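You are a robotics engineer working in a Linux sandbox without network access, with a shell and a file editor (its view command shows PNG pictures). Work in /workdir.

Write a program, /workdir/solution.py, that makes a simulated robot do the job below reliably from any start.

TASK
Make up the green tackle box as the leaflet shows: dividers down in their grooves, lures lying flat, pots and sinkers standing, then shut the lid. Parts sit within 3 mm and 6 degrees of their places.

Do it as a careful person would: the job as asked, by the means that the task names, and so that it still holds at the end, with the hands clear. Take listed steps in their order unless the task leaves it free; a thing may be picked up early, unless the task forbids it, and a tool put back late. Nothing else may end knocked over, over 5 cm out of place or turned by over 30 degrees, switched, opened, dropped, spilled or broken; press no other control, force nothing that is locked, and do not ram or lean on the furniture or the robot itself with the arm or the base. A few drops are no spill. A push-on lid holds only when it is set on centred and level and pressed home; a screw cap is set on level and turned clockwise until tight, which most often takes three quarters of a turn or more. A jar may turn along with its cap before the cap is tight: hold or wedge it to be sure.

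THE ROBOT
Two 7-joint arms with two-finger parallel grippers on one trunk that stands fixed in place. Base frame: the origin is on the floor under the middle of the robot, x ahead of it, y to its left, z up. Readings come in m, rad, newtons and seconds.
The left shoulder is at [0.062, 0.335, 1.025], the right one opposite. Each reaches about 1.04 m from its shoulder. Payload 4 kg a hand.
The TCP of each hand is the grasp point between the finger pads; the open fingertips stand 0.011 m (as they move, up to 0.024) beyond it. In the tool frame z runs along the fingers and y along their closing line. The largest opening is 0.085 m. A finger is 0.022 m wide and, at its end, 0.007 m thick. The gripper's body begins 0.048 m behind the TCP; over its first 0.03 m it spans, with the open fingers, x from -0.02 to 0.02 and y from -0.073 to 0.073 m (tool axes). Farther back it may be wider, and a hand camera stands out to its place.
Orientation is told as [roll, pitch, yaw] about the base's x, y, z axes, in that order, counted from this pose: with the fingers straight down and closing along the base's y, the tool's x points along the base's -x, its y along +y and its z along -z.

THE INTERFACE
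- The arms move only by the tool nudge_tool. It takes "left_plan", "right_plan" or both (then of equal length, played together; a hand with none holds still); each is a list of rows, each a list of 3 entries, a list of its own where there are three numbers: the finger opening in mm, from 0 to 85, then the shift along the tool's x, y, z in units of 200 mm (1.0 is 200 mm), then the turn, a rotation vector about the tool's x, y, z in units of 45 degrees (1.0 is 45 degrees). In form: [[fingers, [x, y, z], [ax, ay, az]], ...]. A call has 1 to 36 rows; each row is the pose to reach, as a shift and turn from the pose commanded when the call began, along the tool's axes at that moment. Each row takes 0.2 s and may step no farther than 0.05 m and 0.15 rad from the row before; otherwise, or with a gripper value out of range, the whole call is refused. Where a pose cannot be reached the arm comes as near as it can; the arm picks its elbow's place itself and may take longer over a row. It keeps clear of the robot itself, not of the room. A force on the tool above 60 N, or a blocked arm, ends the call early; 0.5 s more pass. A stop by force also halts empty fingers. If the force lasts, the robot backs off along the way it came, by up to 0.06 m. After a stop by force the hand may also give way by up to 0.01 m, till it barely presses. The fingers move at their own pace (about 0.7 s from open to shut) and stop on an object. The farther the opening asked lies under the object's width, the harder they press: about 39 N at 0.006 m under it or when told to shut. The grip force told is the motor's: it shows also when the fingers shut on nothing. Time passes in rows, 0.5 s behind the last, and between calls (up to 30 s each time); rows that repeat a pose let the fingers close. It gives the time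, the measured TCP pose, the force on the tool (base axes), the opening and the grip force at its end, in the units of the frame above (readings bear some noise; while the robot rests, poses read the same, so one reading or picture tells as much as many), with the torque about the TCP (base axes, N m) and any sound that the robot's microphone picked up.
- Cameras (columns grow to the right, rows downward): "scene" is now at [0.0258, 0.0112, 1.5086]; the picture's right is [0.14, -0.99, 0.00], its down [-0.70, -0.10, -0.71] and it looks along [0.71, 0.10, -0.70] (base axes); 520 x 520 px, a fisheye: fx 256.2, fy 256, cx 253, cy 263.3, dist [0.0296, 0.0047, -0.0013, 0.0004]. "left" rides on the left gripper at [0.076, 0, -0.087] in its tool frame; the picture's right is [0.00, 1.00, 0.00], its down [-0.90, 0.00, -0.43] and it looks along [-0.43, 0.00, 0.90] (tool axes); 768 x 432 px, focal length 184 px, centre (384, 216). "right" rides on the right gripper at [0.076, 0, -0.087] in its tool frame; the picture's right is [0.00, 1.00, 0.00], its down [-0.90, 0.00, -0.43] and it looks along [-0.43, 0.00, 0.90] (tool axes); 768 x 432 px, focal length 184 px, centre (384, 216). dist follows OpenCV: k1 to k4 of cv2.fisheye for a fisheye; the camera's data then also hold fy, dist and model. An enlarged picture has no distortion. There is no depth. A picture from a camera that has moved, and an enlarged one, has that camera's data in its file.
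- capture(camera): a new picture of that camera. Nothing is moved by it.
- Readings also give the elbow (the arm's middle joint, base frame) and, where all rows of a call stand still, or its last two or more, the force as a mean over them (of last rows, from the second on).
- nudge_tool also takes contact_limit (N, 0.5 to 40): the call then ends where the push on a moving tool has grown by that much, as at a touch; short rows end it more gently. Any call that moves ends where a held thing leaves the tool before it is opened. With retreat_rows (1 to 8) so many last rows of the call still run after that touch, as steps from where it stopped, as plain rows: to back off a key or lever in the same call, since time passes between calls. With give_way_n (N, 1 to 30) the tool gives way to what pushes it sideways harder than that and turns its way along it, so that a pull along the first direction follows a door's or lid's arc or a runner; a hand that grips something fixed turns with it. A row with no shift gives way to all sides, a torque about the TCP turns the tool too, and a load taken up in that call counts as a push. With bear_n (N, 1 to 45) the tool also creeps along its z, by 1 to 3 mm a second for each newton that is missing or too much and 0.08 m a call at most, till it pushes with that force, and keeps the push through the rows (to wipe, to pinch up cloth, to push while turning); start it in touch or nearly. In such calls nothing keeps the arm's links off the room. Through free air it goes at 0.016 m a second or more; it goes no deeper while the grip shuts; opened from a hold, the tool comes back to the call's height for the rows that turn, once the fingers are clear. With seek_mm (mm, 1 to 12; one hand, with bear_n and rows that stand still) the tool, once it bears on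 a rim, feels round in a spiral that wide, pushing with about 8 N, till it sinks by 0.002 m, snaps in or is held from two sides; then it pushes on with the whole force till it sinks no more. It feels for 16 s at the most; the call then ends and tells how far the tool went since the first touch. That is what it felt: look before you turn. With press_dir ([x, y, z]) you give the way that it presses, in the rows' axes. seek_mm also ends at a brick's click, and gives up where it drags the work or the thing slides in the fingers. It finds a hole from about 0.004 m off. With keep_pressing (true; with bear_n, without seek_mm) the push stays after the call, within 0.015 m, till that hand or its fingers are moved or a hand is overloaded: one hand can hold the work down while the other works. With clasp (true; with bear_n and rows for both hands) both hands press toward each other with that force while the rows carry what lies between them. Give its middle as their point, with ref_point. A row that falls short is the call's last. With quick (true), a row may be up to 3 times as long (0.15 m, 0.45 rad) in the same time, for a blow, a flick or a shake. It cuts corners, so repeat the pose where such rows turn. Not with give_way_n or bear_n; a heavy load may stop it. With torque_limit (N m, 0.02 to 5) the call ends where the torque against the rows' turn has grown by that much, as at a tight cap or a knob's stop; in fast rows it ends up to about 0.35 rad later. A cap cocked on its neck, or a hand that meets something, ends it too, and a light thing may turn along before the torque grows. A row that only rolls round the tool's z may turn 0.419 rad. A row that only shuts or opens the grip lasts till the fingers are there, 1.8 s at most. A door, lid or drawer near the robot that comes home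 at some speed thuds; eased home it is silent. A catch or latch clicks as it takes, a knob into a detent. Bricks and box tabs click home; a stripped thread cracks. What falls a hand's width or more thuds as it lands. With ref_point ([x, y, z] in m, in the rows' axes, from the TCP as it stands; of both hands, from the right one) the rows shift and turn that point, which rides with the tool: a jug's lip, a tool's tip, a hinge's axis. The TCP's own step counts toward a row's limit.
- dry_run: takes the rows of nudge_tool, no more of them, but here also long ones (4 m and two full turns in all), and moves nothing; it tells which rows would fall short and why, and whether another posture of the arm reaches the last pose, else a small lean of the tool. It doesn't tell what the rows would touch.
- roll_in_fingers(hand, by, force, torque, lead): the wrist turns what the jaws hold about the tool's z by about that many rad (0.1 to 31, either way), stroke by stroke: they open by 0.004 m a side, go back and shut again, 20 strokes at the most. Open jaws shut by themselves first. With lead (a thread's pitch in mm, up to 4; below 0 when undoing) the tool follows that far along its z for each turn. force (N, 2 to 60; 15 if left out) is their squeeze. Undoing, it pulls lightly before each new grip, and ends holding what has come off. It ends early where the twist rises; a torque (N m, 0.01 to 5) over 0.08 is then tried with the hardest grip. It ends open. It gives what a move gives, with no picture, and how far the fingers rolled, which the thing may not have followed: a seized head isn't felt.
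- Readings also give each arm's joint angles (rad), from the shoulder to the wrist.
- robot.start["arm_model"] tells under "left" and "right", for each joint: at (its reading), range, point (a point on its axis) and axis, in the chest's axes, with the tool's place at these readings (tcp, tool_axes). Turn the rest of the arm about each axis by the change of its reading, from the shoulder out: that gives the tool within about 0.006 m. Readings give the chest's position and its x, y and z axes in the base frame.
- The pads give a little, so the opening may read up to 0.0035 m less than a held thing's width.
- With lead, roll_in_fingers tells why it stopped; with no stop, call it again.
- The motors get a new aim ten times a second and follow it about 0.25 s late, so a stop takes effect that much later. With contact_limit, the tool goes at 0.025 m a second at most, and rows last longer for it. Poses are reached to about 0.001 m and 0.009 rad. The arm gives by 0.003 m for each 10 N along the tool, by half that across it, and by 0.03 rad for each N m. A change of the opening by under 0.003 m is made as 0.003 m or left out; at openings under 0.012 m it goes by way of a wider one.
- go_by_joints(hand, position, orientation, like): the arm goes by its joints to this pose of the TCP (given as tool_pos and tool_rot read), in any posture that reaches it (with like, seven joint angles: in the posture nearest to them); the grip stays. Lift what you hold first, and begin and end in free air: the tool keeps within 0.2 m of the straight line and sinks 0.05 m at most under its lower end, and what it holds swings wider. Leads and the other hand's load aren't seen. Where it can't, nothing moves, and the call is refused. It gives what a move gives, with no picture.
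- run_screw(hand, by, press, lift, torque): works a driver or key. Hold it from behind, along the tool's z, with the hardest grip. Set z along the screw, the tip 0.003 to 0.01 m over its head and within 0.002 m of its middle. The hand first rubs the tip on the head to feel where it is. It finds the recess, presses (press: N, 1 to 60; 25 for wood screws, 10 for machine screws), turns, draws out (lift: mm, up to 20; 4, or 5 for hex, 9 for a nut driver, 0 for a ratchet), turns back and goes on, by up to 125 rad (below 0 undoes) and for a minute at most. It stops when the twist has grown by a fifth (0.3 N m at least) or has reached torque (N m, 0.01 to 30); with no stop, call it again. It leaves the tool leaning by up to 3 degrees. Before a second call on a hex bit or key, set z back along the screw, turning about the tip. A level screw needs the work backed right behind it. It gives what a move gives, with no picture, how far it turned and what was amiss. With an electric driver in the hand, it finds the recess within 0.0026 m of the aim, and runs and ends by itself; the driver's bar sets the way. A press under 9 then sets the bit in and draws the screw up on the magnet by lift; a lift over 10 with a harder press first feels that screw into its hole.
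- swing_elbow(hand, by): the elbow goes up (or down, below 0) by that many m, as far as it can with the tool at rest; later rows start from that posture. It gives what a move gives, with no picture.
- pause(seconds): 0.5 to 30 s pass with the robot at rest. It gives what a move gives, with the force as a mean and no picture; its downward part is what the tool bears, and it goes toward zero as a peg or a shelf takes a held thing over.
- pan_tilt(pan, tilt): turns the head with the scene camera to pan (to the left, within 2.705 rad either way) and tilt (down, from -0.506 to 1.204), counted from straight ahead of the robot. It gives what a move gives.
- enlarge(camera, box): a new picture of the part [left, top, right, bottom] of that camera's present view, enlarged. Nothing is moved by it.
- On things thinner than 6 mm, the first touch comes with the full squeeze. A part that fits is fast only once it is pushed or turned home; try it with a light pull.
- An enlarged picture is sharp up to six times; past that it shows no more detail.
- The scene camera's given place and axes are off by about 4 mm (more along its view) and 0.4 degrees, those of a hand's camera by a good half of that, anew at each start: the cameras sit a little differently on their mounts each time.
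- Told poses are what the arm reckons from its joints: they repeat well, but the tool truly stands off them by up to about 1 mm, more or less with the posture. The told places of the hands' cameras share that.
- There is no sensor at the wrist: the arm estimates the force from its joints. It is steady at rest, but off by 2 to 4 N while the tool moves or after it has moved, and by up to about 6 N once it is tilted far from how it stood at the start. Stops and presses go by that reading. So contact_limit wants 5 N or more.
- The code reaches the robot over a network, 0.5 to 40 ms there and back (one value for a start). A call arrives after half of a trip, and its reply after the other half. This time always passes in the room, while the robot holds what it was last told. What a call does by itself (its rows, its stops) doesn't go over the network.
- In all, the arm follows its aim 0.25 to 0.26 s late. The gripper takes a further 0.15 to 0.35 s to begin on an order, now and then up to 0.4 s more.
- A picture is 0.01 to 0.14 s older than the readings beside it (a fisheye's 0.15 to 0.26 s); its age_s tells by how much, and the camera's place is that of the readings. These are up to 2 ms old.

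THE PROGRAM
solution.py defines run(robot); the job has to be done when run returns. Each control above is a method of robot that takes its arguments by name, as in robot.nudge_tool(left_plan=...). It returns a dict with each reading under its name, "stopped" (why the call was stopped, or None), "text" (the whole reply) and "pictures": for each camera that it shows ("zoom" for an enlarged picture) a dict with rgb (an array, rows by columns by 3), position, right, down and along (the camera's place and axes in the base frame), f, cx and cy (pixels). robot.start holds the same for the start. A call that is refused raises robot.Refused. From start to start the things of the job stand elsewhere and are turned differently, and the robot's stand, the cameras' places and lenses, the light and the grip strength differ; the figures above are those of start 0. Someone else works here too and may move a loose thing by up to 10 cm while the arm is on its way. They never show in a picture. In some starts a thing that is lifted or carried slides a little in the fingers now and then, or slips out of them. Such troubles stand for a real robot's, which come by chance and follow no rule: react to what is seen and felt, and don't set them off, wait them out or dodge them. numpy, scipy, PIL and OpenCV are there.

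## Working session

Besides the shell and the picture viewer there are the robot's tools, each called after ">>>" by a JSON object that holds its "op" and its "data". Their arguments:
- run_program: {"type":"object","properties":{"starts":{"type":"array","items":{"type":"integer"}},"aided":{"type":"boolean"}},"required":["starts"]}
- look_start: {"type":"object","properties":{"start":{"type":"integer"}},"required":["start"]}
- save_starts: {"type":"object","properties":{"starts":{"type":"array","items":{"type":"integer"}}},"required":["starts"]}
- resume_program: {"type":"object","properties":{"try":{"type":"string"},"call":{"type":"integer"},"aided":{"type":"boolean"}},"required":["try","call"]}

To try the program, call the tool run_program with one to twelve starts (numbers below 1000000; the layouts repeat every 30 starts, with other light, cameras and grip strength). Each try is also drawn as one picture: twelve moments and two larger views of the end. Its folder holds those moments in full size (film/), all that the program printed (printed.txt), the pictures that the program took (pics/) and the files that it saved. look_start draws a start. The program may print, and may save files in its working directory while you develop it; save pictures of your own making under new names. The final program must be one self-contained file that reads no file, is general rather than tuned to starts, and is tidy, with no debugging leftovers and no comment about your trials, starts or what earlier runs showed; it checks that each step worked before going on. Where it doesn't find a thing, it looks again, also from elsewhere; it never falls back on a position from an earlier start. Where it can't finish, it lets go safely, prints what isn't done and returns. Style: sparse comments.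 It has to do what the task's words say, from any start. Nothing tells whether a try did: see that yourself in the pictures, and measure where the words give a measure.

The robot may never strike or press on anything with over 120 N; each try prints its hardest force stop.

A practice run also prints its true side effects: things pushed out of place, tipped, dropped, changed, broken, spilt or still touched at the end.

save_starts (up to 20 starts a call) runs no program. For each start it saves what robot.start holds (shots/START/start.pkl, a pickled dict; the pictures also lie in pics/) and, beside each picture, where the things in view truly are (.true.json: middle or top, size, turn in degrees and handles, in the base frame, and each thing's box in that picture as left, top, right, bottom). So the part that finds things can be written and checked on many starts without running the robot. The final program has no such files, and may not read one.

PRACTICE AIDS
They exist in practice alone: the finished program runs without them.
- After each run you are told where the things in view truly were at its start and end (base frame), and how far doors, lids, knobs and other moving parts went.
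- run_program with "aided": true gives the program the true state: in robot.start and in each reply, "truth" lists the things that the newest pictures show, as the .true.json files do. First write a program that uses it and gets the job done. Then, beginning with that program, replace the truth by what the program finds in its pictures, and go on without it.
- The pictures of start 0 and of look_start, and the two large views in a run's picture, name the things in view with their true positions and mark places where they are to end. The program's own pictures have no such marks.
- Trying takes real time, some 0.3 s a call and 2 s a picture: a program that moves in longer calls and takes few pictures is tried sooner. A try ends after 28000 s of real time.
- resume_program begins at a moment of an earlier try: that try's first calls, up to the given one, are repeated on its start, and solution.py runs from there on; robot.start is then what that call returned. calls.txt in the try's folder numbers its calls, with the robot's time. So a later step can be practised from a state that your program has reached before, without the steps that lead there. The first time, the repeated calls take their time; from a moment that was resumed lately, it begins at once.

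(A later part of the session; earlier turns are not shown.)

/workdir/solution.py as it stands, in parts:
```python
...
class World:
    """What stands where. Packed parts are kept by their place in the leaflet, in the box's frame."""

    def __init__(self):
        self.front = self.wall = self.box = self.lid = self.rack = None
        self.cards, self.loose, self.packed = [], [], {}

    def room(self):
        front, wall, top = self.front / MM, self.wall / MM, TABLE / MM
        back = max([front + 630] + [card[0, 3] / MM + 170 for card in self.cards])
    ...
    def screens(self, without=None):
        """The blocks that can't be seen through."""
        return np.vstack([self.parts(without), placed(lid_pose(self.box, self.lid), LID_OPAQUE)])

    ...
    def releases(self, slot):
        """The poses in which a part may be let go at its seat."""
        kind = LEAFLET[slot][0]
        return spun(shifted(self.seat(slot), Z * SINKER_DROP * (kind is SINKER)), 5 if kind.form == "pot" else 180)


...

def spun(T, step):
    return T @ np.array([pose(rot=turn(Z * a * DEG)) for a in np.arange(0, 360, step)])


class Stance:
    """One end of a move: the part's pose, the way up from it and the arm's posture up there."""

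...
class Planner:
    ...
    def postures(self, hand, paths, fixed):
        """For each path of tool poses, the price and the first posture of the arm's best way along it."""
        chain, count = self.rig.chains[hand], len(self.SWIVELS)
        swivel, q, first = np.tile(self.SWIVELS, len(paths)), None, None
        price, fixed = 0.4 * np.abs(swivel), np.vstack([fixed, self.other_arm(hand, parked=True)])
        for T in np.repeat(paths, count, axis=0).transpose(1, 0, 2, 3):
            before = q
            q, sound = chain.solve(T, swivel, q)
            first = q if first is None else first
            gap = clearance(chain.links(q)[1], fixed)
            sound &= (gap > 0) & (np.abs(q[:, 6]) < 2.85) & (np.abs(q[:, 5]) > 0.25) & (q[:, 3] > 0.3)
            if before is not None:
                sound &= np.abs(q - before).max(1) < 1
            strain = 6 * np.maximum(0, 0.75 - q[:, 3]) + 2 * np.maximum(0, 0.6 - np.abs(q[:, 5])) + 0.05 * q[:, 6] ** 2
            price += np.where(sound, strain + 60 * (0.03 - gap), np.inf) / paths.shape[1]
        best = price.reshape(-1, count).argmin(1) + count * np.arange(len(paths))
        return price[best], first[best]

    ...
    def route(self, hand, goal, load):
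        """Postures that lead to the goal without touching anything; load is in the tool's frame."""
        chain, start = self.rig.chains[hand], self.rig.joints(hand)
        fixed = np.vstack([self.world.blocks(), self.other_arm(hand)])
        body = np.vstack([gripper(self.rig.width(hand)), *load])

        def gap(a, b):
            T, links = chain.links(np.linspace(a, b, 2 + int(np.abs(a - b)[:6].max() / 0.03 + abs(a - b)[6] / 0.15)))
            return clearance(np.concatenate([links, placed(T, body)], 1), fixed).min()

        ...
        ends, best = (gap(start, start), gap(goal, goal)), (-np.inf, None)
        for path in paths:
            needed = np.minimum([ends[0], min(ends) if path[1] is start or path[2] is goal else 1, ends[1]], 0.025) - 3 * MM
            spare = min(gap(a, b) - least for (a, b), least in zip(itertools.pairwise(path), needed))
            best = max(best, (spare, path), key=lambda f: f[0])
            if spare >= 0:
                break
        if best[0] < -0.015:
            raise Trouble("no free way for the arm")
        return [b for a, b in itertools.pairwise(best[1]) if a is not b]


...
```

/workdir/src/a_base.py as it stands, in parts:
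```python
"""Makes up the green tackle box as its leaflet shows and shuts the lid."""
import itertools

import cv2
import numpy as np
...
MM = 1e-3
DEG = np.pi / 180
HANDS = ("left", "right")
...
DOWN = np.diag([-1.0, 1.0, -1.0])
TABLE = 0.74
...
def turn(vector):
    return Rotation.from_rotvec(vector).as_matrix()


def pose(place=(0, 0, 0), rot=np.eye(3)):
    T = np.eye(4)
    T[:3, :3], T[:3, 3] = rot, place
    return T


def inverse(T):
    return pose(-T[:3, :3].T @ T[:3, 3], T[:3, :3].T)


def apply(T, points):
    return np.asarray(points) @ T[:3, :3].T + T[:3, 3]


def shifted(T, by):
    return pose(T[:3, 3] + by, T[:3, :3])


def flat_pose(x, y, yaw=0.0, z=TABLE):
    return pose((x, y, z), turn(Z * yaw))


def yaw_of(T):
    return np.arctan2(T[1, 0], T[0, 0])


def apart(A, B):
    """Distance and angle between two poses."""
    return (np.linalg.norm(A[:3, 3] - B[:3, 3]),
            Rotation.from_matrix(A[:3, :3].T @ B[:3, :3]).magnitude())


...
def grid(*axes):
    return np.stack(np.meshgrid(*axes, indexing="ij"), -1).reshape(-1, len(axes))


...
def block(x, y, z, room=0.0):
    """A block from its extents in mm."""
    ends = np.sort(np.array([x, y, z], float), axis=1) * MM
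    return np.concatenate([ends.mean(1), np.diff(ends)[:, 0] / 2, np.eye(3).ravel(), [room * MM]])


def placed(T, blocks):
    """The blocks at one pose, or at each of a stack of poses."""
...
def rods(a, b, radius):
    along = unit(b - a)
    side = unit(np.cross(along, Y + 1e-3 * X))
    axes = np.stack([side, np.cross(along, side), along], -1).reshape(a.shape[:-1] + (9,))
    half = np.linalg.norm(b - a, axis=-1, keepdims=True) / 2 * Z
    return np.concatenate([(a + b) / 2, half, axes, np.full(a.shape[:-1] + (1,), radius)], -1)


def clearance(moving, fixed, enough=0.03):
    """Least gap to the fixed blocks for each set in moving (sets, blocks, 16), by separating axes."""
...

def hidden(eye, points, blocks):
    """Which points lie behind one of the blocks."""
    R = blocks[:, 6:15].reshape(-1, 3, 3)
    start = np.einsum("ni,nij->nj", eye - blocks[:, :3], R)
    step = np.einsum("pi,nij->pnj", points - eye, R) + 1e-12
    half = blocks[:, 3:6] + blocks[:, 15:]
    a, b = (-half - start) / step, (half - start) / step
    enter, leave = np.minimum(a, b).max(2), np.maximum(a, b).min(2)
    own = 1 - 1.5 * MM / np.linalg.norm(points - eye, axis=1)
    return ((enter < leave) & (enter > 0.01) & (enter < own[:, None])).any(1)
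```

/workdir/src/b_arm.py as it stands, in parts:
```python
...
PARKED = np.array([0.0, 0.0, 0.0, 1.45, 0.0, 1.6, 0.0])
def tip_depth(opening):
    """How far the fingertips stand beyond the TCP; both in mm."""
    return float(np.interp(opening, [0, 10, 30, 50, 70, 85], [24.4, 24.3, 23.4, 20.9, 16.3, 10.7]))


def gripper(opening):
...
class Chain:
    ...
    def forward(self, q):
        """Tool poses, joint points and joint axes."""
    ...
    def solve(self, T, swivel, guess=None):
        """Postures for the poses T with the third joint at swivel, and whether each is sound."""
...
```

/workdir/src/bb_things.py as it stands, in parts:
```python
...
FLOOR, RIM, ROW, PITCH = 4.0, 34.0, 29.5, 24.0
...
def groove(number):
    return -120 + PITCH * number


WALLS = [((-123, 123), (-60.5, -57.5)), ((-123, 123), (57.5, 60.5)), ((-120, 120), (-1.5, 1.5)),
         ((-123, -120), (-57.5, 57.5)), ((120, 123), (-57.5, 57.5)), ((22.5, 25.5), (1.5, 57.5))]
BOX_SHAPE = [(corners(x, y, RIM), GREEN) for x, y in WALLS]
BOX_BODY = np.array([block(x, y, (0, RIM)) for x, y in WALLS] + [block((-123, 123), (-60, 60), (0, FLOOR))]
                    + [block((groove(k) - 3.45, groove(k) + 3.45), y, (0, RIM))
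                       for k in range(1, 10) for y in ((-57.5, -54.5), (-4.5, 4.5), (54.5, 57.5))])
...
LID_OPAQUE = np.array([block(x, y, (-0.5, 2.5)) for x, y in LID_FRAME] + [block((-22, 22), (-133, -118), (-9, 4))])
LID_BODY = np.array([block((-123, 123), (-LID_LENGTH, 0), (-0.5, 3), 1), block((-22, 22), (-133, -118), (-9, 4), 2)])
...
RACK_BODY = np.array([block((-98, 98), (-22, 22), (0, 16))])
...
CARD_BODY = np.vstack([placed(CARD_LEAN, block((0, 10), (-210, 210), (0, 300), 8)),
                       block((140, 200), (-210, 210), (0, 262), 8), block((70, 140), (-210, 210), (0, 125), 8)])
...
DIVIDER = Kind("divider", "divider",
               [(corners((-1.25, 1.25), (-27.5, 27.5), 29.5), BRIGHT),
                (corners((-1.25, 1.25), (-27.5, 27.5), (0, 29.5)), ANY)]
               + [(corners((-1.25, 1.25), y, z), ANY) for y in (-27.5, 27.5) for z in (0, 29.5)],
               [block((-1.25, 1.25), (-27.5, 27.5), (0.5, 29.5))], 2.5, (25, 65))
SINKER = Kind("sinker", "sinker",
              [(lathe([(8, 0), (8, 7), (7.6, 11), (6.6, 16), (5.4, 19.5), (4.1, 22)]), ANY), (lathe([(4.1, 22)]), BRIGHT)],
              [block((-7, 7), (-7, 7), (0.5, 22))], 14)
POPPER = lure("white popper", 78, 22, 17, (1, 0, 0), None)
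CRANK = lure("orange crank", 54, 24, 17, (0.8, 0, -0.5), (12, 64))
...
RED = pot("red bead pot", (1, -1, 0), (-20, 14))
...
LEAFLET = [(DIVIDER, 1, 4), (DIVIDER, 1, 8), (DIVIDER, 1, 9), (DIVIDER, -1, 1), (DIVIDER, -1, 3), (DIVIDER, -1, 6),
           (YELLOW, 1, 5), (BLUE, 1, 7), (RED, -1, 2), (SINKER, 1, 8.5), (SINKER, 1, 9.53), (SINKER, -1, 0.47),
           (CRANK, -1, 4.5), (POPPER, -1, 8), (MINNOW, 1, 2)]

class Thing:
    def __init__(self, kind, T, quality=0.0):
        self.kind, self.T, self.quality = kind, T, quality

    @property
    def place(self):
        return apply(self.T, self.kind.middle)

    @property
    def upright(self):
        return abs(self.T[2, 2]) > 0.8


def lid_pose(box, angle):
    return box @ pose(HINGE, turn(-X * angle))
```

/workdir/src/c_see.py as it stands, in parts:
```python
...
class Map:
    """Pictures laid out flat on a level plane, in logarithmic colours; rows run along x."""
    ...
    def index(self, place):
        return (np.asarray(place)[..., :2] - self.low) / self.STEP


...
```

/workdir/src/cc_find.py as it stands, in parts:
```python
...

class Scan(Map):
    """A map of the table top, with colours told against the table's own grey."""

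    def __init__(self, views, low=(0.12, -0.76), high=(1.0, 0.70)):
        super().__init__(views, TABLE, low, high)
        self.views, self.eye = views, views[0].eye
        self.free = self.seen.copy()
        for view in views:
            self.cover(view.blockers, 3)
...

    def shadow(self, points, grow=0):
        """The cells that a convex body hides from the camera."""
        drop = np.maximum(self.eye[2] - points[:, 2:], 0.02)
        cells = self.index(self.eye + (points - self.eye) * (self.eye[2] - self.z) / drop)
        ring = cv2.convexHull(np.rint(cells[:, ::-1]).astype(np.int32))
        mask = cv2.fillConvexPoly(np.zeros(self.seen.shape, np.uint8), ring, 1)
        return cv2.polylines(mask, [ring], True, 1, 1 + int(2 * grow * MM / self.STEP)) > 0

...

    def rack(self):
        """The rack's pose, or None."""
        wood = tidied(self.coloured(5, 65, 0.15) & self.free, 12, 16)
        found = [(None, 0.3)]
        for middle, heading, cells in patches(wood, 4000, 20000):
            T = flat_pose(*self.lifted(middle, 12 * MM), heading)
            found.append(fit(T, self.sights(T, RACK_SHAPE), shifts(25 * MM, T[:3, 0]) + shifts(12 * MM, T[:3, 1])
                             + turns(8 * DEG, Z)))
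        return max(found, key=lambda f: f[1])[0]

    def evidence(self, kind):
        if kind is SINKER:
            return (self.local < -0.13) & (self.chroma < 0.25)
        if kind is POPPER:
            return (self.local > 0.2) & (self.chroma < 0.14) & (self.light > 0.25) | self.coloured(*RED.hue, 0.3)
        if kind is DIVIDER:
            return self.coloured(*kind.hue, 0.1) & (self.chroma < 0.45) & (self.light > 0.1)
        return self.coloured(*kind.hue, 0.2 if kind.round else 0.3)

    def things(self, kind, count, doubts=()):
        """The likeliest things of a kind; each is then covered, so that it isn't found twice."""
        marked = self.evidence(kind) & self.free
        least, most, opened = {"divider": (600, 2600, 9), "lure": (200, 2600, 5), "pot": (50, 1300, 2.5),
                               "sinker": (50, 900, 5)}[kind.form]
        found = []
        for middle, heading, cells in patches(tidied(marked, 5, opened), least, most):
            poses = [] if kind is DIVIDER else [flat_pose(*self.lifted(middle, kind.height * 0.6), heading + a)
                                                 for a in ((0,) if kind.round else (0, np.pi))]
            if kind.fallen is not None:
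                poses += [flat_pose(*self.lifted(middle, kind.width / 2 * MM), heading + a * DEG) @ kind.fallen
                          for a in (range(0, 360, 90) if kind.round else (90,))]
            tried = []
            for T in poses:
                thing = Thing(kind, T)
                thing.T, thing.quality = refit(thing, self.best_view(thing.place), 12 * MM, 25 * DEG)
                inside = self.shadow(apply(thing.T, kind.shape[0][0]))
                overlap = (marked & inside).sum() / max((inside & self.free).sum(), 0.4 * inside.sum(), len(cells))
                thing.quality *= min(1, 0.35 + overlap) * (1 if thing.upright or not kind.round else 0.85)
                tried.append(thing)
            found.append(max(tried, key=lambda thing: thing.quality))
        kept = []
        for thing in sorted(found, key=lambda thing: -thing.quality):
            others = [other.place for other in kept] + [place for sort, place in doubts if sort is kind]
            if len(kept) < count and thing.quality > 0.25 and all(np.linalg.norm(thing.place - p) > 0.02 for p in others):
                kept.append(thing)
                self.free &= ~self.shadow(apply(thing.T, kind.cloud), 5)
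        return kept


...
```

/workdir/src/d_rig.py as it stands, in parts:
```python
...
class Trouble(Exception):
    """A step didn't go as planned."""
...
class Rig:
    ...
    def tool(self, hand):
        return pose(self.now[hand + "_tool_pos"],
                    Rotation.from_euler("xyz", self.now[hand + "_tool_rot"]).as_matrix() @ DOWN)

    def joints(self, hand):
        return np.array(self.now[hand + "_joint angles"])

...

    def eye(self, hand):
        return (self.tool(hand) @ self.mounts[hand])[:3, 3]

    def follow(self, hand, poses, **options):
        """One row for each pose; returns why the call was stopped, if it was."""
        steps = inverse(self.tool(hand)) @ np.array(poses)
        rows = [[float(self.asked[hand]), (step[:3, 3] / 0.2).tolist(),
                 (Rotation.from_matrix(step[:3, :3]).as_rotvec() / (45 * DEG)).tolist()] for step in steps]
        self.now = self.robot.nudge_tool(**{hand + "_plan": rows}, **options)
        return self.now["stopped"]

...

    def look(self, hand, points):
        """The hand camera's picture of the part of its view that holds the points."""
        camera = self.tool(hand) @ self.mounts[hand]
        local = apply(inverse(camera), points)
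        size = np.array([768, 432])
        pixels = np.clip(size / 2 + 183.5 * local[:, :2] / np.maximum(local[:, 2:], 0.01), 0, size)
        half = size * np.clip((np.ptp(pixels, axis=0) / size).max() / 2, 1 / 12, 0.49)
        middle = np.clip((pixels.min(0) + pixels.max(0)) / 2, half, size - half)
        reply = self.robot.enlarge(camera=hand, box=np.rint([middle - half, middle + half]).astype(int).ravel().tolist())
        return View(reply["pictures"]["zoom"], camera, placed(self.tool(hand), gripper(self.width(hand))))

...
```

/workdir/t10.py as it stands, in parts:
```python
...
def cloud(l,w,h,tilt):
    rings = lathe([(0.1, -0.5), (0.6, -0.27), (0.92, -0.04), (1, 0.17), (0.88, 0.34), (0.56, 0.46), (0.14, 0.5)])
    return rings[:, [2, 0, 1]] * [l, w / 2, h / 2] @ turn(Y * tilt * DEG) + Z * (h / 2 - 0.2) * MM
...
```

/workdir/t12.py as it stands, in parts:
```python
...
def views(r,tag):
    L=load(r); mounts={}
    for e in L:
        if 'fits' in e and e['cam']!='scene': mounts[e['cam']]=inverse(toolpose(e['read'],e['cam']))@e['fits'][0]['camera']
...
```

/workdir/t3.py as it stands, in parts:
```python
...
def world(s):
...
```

```bash
cd /workdir
python - <<'E'
s=open('src/a_base.py').read()
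a=s.index("def hidden(")
s=s[:a]+'''def depths(eye, rays, blocks):
    """Where each ray first meets a block, in lengths of that ray."""
    R = blocks[:, 6:15].reshape(-1, 3, 3)
    start = np.einsum("ni,nij->nj", eye - blocks[:, :3], R)
    step = np.einsum("pi,nij->pnj", rays, R) + 1e-12
    half = blocks[:, 3:6] + blocks[:, 15:]
    a, b = (-half - start) / step, (half - start) / step
    enter, leave = np.minimum(a, b).max(2), np.maximum(a, b).min(2)
    return np.where((enter < leave) & (enter > 0.01), enter, np.inf).min(1, initial=np.inf)


def hidden(eye, points, blocks):
    return depths(eye, points - eye, blocks) < 1 - 1.5 * MM / np.linalg.norm(points - eye, axis=1)
'''
s=s.replace('''import itertools
''','''import itertools
from collections import Counter
''')
s=s.replace('''def yaw_of(T):''','''def spun(T, step):
    """T turned about its own z in steps of so many degrees."""
    return T @ np.array([pose(rot=turn(Z * a * DEG)) for a in np.arange(0, 360, step)])


def yaw_of(T):''')
open('src/a_base.py','w').write(s)

s=open('src/bb_things.py').read()
s=s.replace('''BOX_BODY = np.array([block(x, y, (0, RIM)) for x, y in WALLS] + [block((-123, 123), (-60, 60), (0, FLOOR))]
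''','''BOX_BODY = np.array([block((-123, 123), (-60, 60), (0, FLOOR))] + [block(x, y, (0, RIM)) for x, y in WALLS]
''')
a=s.index("class Thing:"); b=s.index("def lid_pose")
s=s[:a]+'''class Thing:
    """A part and its pose; it is sure once a hand's camera has seen it there."""

    def __init__(self, kind, T, quality=0.0, sure=False):
        self.kind, self.T, self.quality, self.sure = kind, T, quality, sure
        self.rolled = False

    @property
    def place(self):
        return apply(self.T, self.kind.middle)

    @property
    def upright(self):
        return self.T[2, 2] > 0.9995

    def around(self, margin):
        """The corners of a box that holds it with a margin."""
        ends = np.array([self.kind.cloud.min(0) - margin, self.kind.cloud.max(0) + margin])
        return apply(self.T, grid(*ends.T))


'''+s[b:]
open('src/bb_things.py','w').write(s)

s=open('src/d_rig.py').read()
a=s.index("    def follow("); b=s.index("    def look(")
s=s[:a]+'''    def follow(self, hand, poses, touch=None):
        """One row for each pose; tells whether it ended at a touch of so many newtons."""
        steps = inverse(self.tool(hand)) @ np.array(poses)
        rows = [[float(self.asked[hand]), (step[:3, 3] / 0.2).tolist(),
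                 (Rotation.from_matrix(step[:3, :3]).as_rotvec() / (45 * DEG)).tolist()] for step in steps]
        try:
            self.now = self.robot.nudge_tool(**{hand + "_plan": rows}, **({"contact_limit": touch} if touch else {}))
        except self.robot.Refused as refusal:
            raise Trouble(str(refusal))
        stopped = self.now["stopped"]
        if stopped and not (touch and "as was asked" in stopped):
            raise Trouble(stopped)
        return bool(stopped)

    def slide(self, hand, T, stride=0.02, touch=None):
        start = self.tool(hand)
        way, spin = T[:3, 3] - start[:3, 3], Rotation.from_matrix(T[:3, :3] @ start[:3, :3].T).as_rotvec()
        rows = int(min(36, 1 + max(np.linalg.norm(way) / stride, np.linalg.norm(spin) / 0.12)))
        return self.follow(hand, [pose(start[:3, 3] + way * s, turn(spin * s) @ start[:3, :3])
                                  for s in np.arange(1, rows + 1) / rows], touch)

    def nudge(self, hand, by, stride=0.02, touch=None):
        return self.slide(hand, shifted(self.tool(hand), by), stride, touch)

    def approach(self, hand, T, stride=0.02):
        if self.slide(hand, T, stride, touch=10):
            raise Trouble("something is in the fingers' way")

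    def settle(self, hand, T, within=0.3 * MM):
        """Goes to T and works off what friction in the joints leaves over."""
        for _ in range(5):
            miss = apply(self.tool(hand), Z * 0.024) - apply(T, Z * 0.024)
            if np.linalg.norm(miss * [1, 1, 0.5]) < within and apart(self.tool(hand), T)[1] < 0.5 * DEG:
                return
            self.approach(hand, T)
        if apart(self.tool(hand), T)[0] > 2 * MM:
            raise Trouble("the arm falls short")

    def grip(self, hand, opening):
        self.asked[hand] = min(opening, 85)
        self.follow(hand, [self.tool(hand)])
        return self.width(hand)

    def swing(self, hand, q, halvings=3):
        T = self.chains[hand].forward(q)[0][0]
        try:
            self.now = self.robot.go_by_joints(
                hand=hand, position=T[:3, 3].tolist(), like=q.tolist(),
                orientation=Rotation.from_matrix(T[:3, :3] @ DOWN).as_euler("xyz").tolist())
        except self.robot.Refused as refusal:
            if not halvings:
                raise Trouble(str(refusal))
            for stop in ((self.joints(hand) + q) / 2, q):
                self.swing(hand, stop, halvings - 1)
        if self.now["stopped"]:
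            raise Trouble(self.now["stopped"])

'''+s[b:]
s=s.replace('''    def eye(self, hand):
        return (self.tool(hand) @ self.mounts[hand])[:3, 3]

''','')
open('src/d_rig.py','w').write(s)

s=open('src/cc_find.py').read()
a=s.index("class Scan(Map):"); b=s.index("    def shadow(")
s=s[:a]+'''class Colours:
    """Lightness, chroma and hue of a picture, told against the table's own grey."""

    def __init__(self, colours):
        self.light = colours.mean(2)
        red, yellow = colours[..., 0] - colours[..., 1:].mean(2), 0.866 * (colours[..., 1] - colours[..., 2])
        self.chroma, self.hue = np.hypot(red, yellow), np.arctan2(yellow, red) / DEG
        small = np.clip(128 + 100 * self.light[::2, ::2], 0, 255).astype(np.uint8)
        self.local = self.light - (cv2.resize(cv2.medianBlur(small, 25), self.light.shape[::-1]) - 128.0) / 100

    def coloured(self, low, high, least):
        return ((self.hue - low) % 360 < high - low) & (self.chroma > least)

    def evidence(self, kind):
        if kind is SINKER:
            return (self.local < -0.13) & (self.chroma < 0.25)
        if kind is POPPER:
            return (self.local > 0.2) & (self.chroma < 0.14) & (self.light > 0.25) | self.coloured(*RED.hue, 0.3)
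        if kind is DIVIDER:
            return self.coloured(*kind.hue, 0.1) & (self.chroma < 0.45) & (self.light > 0.1)
        return self.coloured(*kind.hue, 0.2 if kind.round else 0.3)


class Scan(Map, Colours):
    """A map of the table top, on which what has been found is covered."""

    def __init__(self, views):
        Map.__init__(self, views, TABLE, (0.12, -0.76), (1.0, 0.70))
        self.views, self.eye, self.free = views, views[0].eye, self.seen.copy()
        middle = self.seen & (np.abs(self.points[..., 0] - 0.52) < 0.13) & (np.abs(self.points[..., 1] + 0.05) < 0.45)
        Colours.__init__(self, self.log - np.median(self.log[middle], axis=0))

'''+s[b:]
a=s.index("    def evidence(self, kind):",s.index("    def rack(")); b=s.index("    def things(")
s=s[:a]+s[b:]
open('src/cc_find.py','w').write(s)
E
cat > src/e_plan.py <<'E'


# ---------------------------------------------------------------- planning

SINKER_DROP = 6.3 * MM
FLIP = pose(rot=turn(X * np.pi))


class World:
    """What stands where. Packed parts are kept by their place in the leaflet, in the box's frame."""

    def __init__(self):
        self.front = self.wall = self.box = self.lid = self.rack = None
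        self.cards, self.loose, self.packed = [], [], {}

    def floors(self):
        table = block((self.front / MM, self.back() / MM), (-1200, self.wall / MM), (TABLE / MM - 40, TABLE / MM))
        return np.vstack([table, placed(self.box, BOX_BODY[0])])

    def back(self):
        return max([self.front + 0.63] + [card[0, 3] + 0.17 for card in self.cards])

    def room(self):
        wall, back = self.wall / MM, self.back() / MM
        return np.vstack([block((-500, 1500), (wall, wall + 300), (0, 2500), 8),
                          block((back, back + 300), (-1500, 1500), (0, 2500), 12),
                          block((-150, 147), (-600, 600), (0, 900), 8), block((-60, 70), (-60, 60), (0, 1600), 20)]
                         + [placed(card, CARD_BODY) for card in self.cards])

    def part(self, slot):
        return Thing(LEAFLET[slot][0], self.box @ self.packed[slot], sure=True)

    def things(self, without=None):
        return [thing for thing in self.loose + [self.part(slot) for slot in self.packed]
                if without is None or thing.kind is not without.kind or apart(thing.T, without.T)[0] > MM]

    def parts(self, without=None):
        return np.vstack([placed(self.box, BOX_BODY[1:])] + ([] if self.rack is None else [placed(self.rack, RACK_BODY)])
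                         + [placed(thing.T, thing.kind.body) for thing in self.things(without)])

    def obstacles(self, without=None):
        return np.vstack([self.room(), self.parts(without), placed(lid_pose(self.box, self.lid), LID_BODY)])

    def blocks(self):
        return np.vstack([self.floors(), self.obstacles()])

    def screens(self, without=None):
        """The blocks that can't be seen through."""
        return np.vstack([self.parts(without), placed(lid_pose(self.box, self.lid), LID_OPAQUE)])

    def off_box(self, place):
        """How far outside the box's outline a place lies."""
        return (np.abs(apply(inverse(self.box), place))[:2] - [0.123, 0.0605]).max()

    def move_box(self, T):
        for thing in self.loose:
            if self.off_box(thing.place) < 0:
                thing.T = T @ inverse(self.box) @ thing.T
        self.box = T

    def seat(self, slot):
        _, row, number = LEAFLET[slot]
        return self.box @ pose(np.array([groove(number), row * ROW, FLOOR]) * MM)

    def releases(self, slot):
        """The poses in which a part may be let go at its seat."""
        kind = LEAFLET[slot][0]
        return spun(shifted(self.seat(slot), Z * SINKER_DROP * (kind is SINKER)), 5 if kind.form == "pot" else 180)


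class Hold:
    """A way to hold a part: a point of it lies at pad (across, up from the tip); all in mm."""

    def __init__(self, point, rot, width, pad=(0, 0), price=0.0):
        self.width, self.price = width, price
        self.tool = pose((np.array(point) - rot @ [pad[0], 0, tip_depth(width) - pad[1]]) * MM, rot)


def pitched(pitch, heading=0, roll=0):
    return turn(Z * heading * DEG) @ turn(X * roll * DEG) @ turn(Y * pitch * DEG) @ DOWN


PITCHES = (0, 12, -12, 25, -25, 40, -40)


def packing_holds(kind):
    """The holds that leave the fingers room at the part's seat."""
    def corner(pitch):
        return -11 * np.clip(pitch / 45, -1, 1), 0

    if kind is DIVIDER:
        return [Hold((0, 0, 29.5), pitched(pitch, 90), 2.5, (0, bite - abs(pitch) / 15), price)
                for pitch in PITCHES for bite, price in ((13, 0), (6, 3))]
    if kind is SINKER:
        return [Hold((0, 0, 13.5), pitched(45), 14, corner(45))]
    if kind.round:
        return [Hold((0, 0, z - abs(pitch) / 30), pitched(pitch), 28, corner(pitch), price)
                for pitch in PITCHES for z, price in ((19, 0), (22.5, 4))]
    return [Hold((12 * (kind is not CRANK), 0, 4.5), pitched(pitch, heading), kind.width, corner(pitch))
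            for pitch in PITCHES for heading in (0, 180)]


def all_holds(kind):
    """Every sound pinch on a part, from all sides and with any part of the pads."""
    across, ends, faces = np.eye(3), turn(X * 90 * DEG), turn(Z * 90 * DEG)
    if kind is DIVIDER:
        pinches = [((0, y, z), faces, 2.5, abs(y) / 30) for y in (0, -18, 18) for z in (8, 21.5)]
        pinches += [((0, 0, z), across, 55, 0.5) for z in (5.5, 14.75, 24)]
        pinches += [((0, y, 14.75), ends, 29.5, 0.5 + abs(y) / 30) for y in (0, -15, 15)]
    elif kind is SINKER:
        pinches = [((0, 0, 7), across, 16, 0), ((0, 0, 13), across, 14.5, 1), ((0, 0, 11), ends, 22, 2)]
    elif kind.round:
        pinches = [((0, 0, z), across, 27.5, price) for z, price in ((13, 0), (22, 0.3), (24, 2), (4, 1.5))]
        pinches += [((x, 0, 13), ends, 26, 0.5 - x / 5) for x in (0, -9)]
    else:
        pinches = [((x, 0, kind.height / 2 / MM), turn(Z * yaw * DEG) @ turn(X * roll * DEG), kind.width,
                    abs(yaw) / 12 + abs(roll) / 10 + abs(x - 10) / 10)
                   for x in (10, 0) for yaw in (0, 25, -25) for roll in (0, 15, -15)]
    pads = [((0, 9), 0), ((0, 5), 0.2), ((0, 2), 0.8), ((7, 4), 0.6), ((-7, 4), 0.6), ((9.5, 1.5), 1.5), ((-9.5, 1.5), 1.5)]
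    return [Hold(point, frame @ turn(Y * angle * DEG) @ DOWN @ turn(Z * flip), width, pad, price + extra)
            for point, frame, width, price in pinches for angle in range(0, 360, 15) for flip in (0, np.pi)
            for pad, extra in pads[:2 if width < 3 else None]]


class Stance:
    """How a hand meets a part: the part's pose, the opening, the way up and the arm's posture up there."""

    def __init__(self, price, hand, hold, T, opening, lift, q):
        self.price, self.hand, self.hold, self.T = price, hand, hold, T
        self.opening, self.lift, self.q = opening, lift, q


def cheapest(stances):
    return min(stances, key=lambda stance: stance.price, default=None)


def lean_price(tools):
    lean = np.arccos(np.clip(-tools[..., 2, 2], -1, 1)) / DEG
    return np.where(lean < 62, (lean / 42) ** 2, np.inf)


class Planner:
    SWIVELS = np.array([0, 0.35, -0.35, 0.7, -0.7, 1.1, -1.1])

    def __init__(self, rig, world):
        self.rig, self.world = rig, world

    def other_arm(self, hand, parked=False):
        other = HANDS[hand == "left"]
        T, links = self.rig.chains[other].links(PARKED if parked else self.rig.joints(other))
        return np.vstack([links[0], placed(T[0], block((-70, 70), (-70, 70), (-240, 25), 25))])

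    def postures(self, hand, paths, fixed):
        """For each path of tool poses, the price and the first posture of the arm's best way along it."""
        chain, count = self.rig.chains[hand], len(self.SWIVELS)
        swivel, q, first = np.tile(self.SWIVELS, len(paths)), None, None
        price, fixed = 0.4 * np.abs(swivel), np.vstack([fixed, self.world.floors(), self.other_arm(hand, parked=True)])
        for T in np.repeat(paths, count, axis=0).transpose(1, 0, 2, 3):
            before = q
            q, sound = chain.solve(T, swivel, q)
            first = q if first is None else first
            gap = clearance(chain.links(q)[1], fixed)
            sound &= (gap > 0) & (np.abs(q[:, 6]) < 2.85) & (np.abs(q[:, 5]) > 0.25) & (q[:, 3] > 0.3)
            if before is not None:
                sound &= np.abs(q - before).max(1) < 1
            strain = 6 * np.maximum(0, 0.75 - q[:, 3]) + 2 * np.maximum(0, 0.6 - np.abs(q[:, 5])) + 0.05 * q[:, 6] ** 2
            price += np.where(sound, strain + 60 * (0.03 - gap), np.inf) / paths.shape[1]
        best = price.reshape(-1, count).argmin(1) + count * np.arange(len(paths))
        return price[best], first[best]

    def stances(self, hold, poses, margins, fixed, body=None, slanted=False):
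        """Each hand's best stance at one of the poses, the fingers open by one of the margins (mm)."""
        poses = poses[np.isfinite(lean_price(poses @ hold.tool))]
        shut = placed(poses @ hold.tool, gripper(hold.width))
        room = clearance(shut, self.world.floors()) if len(poses) else np.zeros(0)
        if (room > -MM).any():
            poses, room = (a[(room > -MM) & (clearance(shut, fixed) > 0.2 * MM)] for a in (poses, room))
        if not (room > -MM).any():
            return {}
        tools = poses @ hold.tool
        lifts, price = np.tile(0.07 * Z, (len(poses), 1)), lean_price(tools) + np.maximum(0, 1 - room / MM)
        if slanted:
            lifts, price = np.vstack([lifts, -0.11 * tools[:, :3, 2]]), np.append(price, price + 1)
            poses, tools = np.tile(poses, (2, 1, 1)), np.tile(tools, (2, 1, 1))
        paths = np.repeat(tools[:, None], 6, axis=1)
        paths[..., :3, 3] += lifts[:, None] * np.array([1, 0.7, 0.45, 0.25, 0.1, 0])[:, None]
        gaps = np.array([clearance(placed(paths, gripper(min(85, hold.width + margin))).reshape(len(paths), -1, 16), fixed)
                         for margin in margins])
        tight = np.where(gaps > 0.2 * MM, 3 / (1 + np.abs(gaps) / MM) - 20 * gaps + 0.7 * np.arange(len(margins))[:, None], np.inf)
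        price += tight.min(0)
        if body is not None:
            load = placed(paths[:, :3] @ inverse(hold.tool), body).reshape(len(paths), -1, 16)
            price[clearance(load, fixed) < -1.5 * MM] = np.inf
        free, found = np.flatnonzero(np.isfinite(price)), {}
        for hand in HANDS if len(free) else ():
            strain, q = self.postures(hand, paths[free][:, [0, -1]], fixed)
            best = (strain + price[free]).argmin()
            k = free[best]
            if np.isfinite(strain[best]):
                found[hand] = Stance(strain[best] + price[k], hand, hold, poses[k],
                                     min(85, hold.width + margins[tight[:, k].argmin()]), lifts[k], q[best])
        return found

    def picks(self, thing, hold, poses, fixed):
        return self.stances(hold, poses, (17, 9, 4), fixed, thing.kind.body, slanted=True)

    def puts(self, kind, hold, targets, fixed):
        boxed = self.world.off_box(targets[0, :3, 3]) < 0
        margin = {"divider": 6.5, "sinker": 4}.get(kind.form, 2) if boxed else 9
        return self.stances(hold, targets, (margin,), fixed, kind.body)

    def move(self, thing, targets, holds):
        """The cheapest stances in which one hand takes a thing and puts it at one of the targets, or None."""
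        kind, fixed = thing.kind, self.world.obstacles(thing)
        poses = spun(thing.T, 15 if kind.round else 180 if kind is DIVIDER else 360)
        bounds = [hold.price + lean_price(poses @ hold.tool).min() + lean_price(targets @ hold.tool).min() for hold in holds]
        best, least = None, np.inf
        for k in np.argsort(bounds, kind="stable"):
            if bounds[k] >= least - (1 if len(holds) > 100 else -0.6):
                break
            picks = self.picks(thing, holds[k], poses, fixed)
            puts = self.puts(kind, holds[k], targets, fixed) if picks else {}
            for hand in set(picks) & set(puts):
                price = holds[k].price + picks[hand].price + puts[hand].price
                if price < least:
                    best, least = (picks[hand], puts[hand]), price
        return best

    def spots(self, thing):
        """Clear places on the table within good reach, the handiest first."""
        spots = grid(np.arange(self.world.front + 0.09, 0.66, 0.03), np.arange(-0.4, 0.37, 0.04), [TABLE + 0.02])
        gap = clearance(rods(spots, spots + 0.15 * Z, 0)[:, None], self.world.obstacles(thing), 0.11)
        price = np.linalg.norm(spots[:, :2] - [0.47, 0], axis=1) - 5 * gap + 0.5 * np.linalg.norm(spots - thing.place, axis=1)
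        kept = []
        for k in np.argsort(price):
            if gap[k] > 0.045 and all(np.linalg.norm(spots[k] - spot) > 0.1 for spot in kept):
                kept.append(spots[k])
        return [flat_pose(*spot[:2]) for spot in kept[:4]]

    def relay(self, thing):
        """A move that stands a thing in the open, or at least lays it there; or None."""
        kind, holds, spots = thing.kind, all_holds(thing.kind), self.spots(thing)
        fixed, poses = self.world.obstacles(thing), spun(thing.T, 15 if kind.round else 360)
        holds = [hold for hold in holds if np.isfinite(lean_price(poses @ hold.tool)).any()]
        for rest in [pose()] + ([] if kind.fallen is None else [kind.fallen]):
            rests = [rest] + [rest @ pose(kind.middle) @ FLIP @ pose(-kind.middle)] * (not kind.round)
            for spot in spots:
                move = self.move(thing, np.vstack([spun(spot, 30) @ T for T in rests]), holds)
                if move:
                    return move

    def touch(self, T, holds, fixed):
        """The best stance for shut fingers that are to touch something at T, or None."""
        return cheapest([stance for hold in holds for stance in self.stances(hold, T[None], (0,), fixed).values()])

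    def lookout(self, place, distance):
        """A hand, and postures in which its camera sees a place from all round; or None."""
        fixed, found = self.world.blocks(), []
        lid = placed(lid_pose(self.world.box, self.world.lid), LID_BODY)
        ways = [pitched(0)] + [pitched(lean, heading) for lean in (17, 34, 50) for heading in range(0, 360, 30)]
        tools = np.array([spun(pose(place - rot[:, 2] * (distance + more), rot), 30) for more in (0, 0.04, 0.09) for rot in ways])
        blind = [np.mean([hidden(eye, place[None], lid) for eye in (ring @ self.rig.mounts["left"])[::2, :3, 3]]) for ring in tools]
        gap = clearance(placed(tools, gripper(85)).reshape(len(tools), -1, 16), fixed)
        price = 3 * lean_price(tools[:, 0]) + 6 * np.array(blind) + 25 * np.linalg.norm(tools[:, 0, :3, 3] - place, axis=1)
        free = np.flatnonzero(gap > 0.012)
        for hand, roll in itertools.product(HANDS, (0, 6)) if len(free) else ():
            strain, q = self.postures(hand, tools[free][:, [roll]], fixed)
            best = (strain + price[free]).argmin()
            found.append((strain[best] + price[free[best]], hand, q[best]))
        price, hand, q = min(found, key=lambda f: f[0], default=(np.inf, None, None))
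        return (hand, [np.append(q[:6], roll) for roll in (-2.3, -0.77, 0.77, 2.3)]) if np.isfinite(price) else None

    def route(self, hand, goal, load):
        """Postures that lead to the goal without touching anything; load is in the tool's frame."""
        chain, start = self.rig.chains[hand], self.rig.joints(hand)
        fixed = np.vstack([self.world.blocks(), self.other_arm(hand)])
        body = np.vstack([gripper(self.rig.width(hand)), *load])

        def gap(a, b):
            T, links = chain.links(np.linspace(a, b, 2 + int(np.abs(a - b)[:6].max() / 0.03 + abs(a - b)[6] / 0.15)))
            return clearance(np.concatenate([links, placed(T, body)], 1), fixed).min()

        def detours(q):
            T = chain.forward(q)[0][0]
            backed, sound = chain.solve(shifted(T, -0.09 * T[:3, 2])[None], q[2], q[None])
            return [q, *backed[sound], *(q + np.outer([0.15, 0.35], [0, -1, 0, 0, 0, 0, 0])),
                    np.concatenate([q[:1] - 0.5 * q[2], PARKED[1:6], q[6:]])]

        def length(path):
            return sum(np.abs(b - a).max() + 0.5 for a, b in itertools.pairwise(path) if a is not b)

        paths = sorted(([start, a, b, goal] for a in detours(start) for b in detours(goal)), key=length)
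        ends, best = (gap(start, start), gap(goal, goal)), (-np.inf, None)
        for path in paths:
            needed = np.minimum([ends[0], min(ends) if path[1] is start or path[2] is goal else 1, ends[1]], 0.025) - 3 * MM
            spare = min(gap(a, b) - least for (a, b), least in zip(itertools.pairwise(path), needed))
            best = max(best, (spare, path), key=lambda f: f[0])
            if spare >= 0:
                break
        if best[0] < -0.015:
            raise Trouble("no free way for the arm")
        return [b for a, b in itertools.pairwise(best[1]) if a is not b]
E
cat t3.py; cat t1.py
```

```text
from t0 import *
class FakeRobot:
    def __init__(s,st): s.start=st
def kind_of(name): return [k for k in KINDS if k.name.split()[0 if k is not DIVIDER else 0] in name and k.name in name][0]
ENV=pickle.load(open('env.pkl','rb')) if os.path.exists('env.pkl') else {}
def world(s):
    tr=geo.truth(s); w=World(); w.box=tbox(tr); w.lid=125*DEG
    xs=[t['centre'][0] for t in tr]
    w.front,w.wall,w.cards=ENV.get(s,(min(xs)-0.07,max(0.5,max(t['centre'][1] for t in tr)+0.07),[]))
    for t in tr:
        if 'tackle' in t['name']: continue
        k=[k for k in KINDS if k.name in t['name']][0]
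        w.loose.append(Thing(k,flat_pose(*t['centre'][:2],t['yaw']*DEG,TABLE+0.006*(k is DIVIDER))))
    D=[t.T for t in w.loose if t.kind is DIVIDER]
    w.rack=flat_pose(*np.mean([T[:2,3] for T in D],0),yaw_of(D[0]))
    return w
if __name__=='__main__':
  for s in map(int,sys.argv[1:]) if sys.argv[1:] else range(30):
    rig=Rig(FakeRobot(geo.start(s))); w=world(s); P=Planner(rig,w); out=[]; t=time.time()
    for slot,(kind,_,_) in enumerate(LEAFLET):
        tg=w.releases(slot)
        best=None
        for th in [x for x in w.loose if x.kind is kind]:
            m=P.move(th,tg)
            if m and (best is None or m[0]<best[0][0]): best=(m,th)
            if best and best[0][0]<4: break
        if best: m,th=best; out.append(f"{m[1][0].upper()}{m[2].pitch}:{m[0]:.0f}")
        else: th=[x for x in w.loose if x.kind is kind][0]; m=P.relay(th,tg); out.append(f'({kind.name[:3]} {m[1][0].upper()}{m[2].pitch})' if m else '--'+kind.name[:3]+'--')
        w.loose.remove(th); w.packed[slot]=inverse(w.box)@w.seat(slot)
    print(s,' '.join(out),f'{time.time()-t:.0f}s',flush=True)
from t0 import *
runs=sorted(os.path.basename(r) for r in glob.glob('runs/01[23]_*'))
ims=[]
for r in runs:
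    L=load(r); V=[View(e['pic']) for e in L if e['tag']=='tile']; s=int(r.split('start')[1]); t=time.time()
    m=Scan(V); front,wall=m.table_edges(); m.free&=(m.points[...,0]>front)&(m.points[...,1]<wall-0.01)
    cards=m.cards(); m.cover(np.vstack([placed(c,CARD_BODY) for c in cards]),3); m.free&=m.points[...,0]<max(c[0,3] for c in cards)+0.17
    for c in cards:
        T,q=fit(c,[(v,CARD_SHAPE) for v in V],shifts(3*MM,X,Y)+turns(8*DEG,c[:3,1])); print('   card',((c[:2,3]-[front,wall])/MM).round(),round(yaw_of(c)/DEG,1),diff(T,c)[4],round(q,2),end='')
    print(); B,ang=m.box(); m.cover(placed(B,[block((-123,123),(-61,64),(0,34))]),3); m.cover(placed(lid_pose(B,ang),LID_OPAQUE),2)
    R=m.rack(); m.cover(placed(R,[block((-98,98),(-28,28),(0,36))]),3)
    th=[t_ for k in KINDS for t_ in m.things(k,4 if k is SINKER else 1)]
    tr=geo.truth(s); d=diff(B,tbox(tr)); off=B[:3,3]-tbox(tr)[:3,3]
    out=[]
    for x in th:
        c=[u for u in tr if x.kind.name in u['name']]; e=min([np.linalg.norm((x.place-off-u['centre'])[:2]) for u in c],default=-1)/MM
        out.append(f"{x.kind.name[:3]}{'' if x.upright else '*'} {e:.0f}/{x.quality:.2f}")
    print(s,f'{front:.3f} {wall:.3f}',len(cards),d[[0,1,5]],round(ang/DEG),' '.join(out),round(time.time()-t,1))
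    im=np.clip(np.exp(m.log-np.median(m.log[300:450,100:900].reshape(-1,3),0))*110-12,0,255); im[~m.free]=im[~m.free]*0.6+[0,0,70]
    ims.append(im[::-1,::-1])
mont(ims,4,scale=0.42)
```

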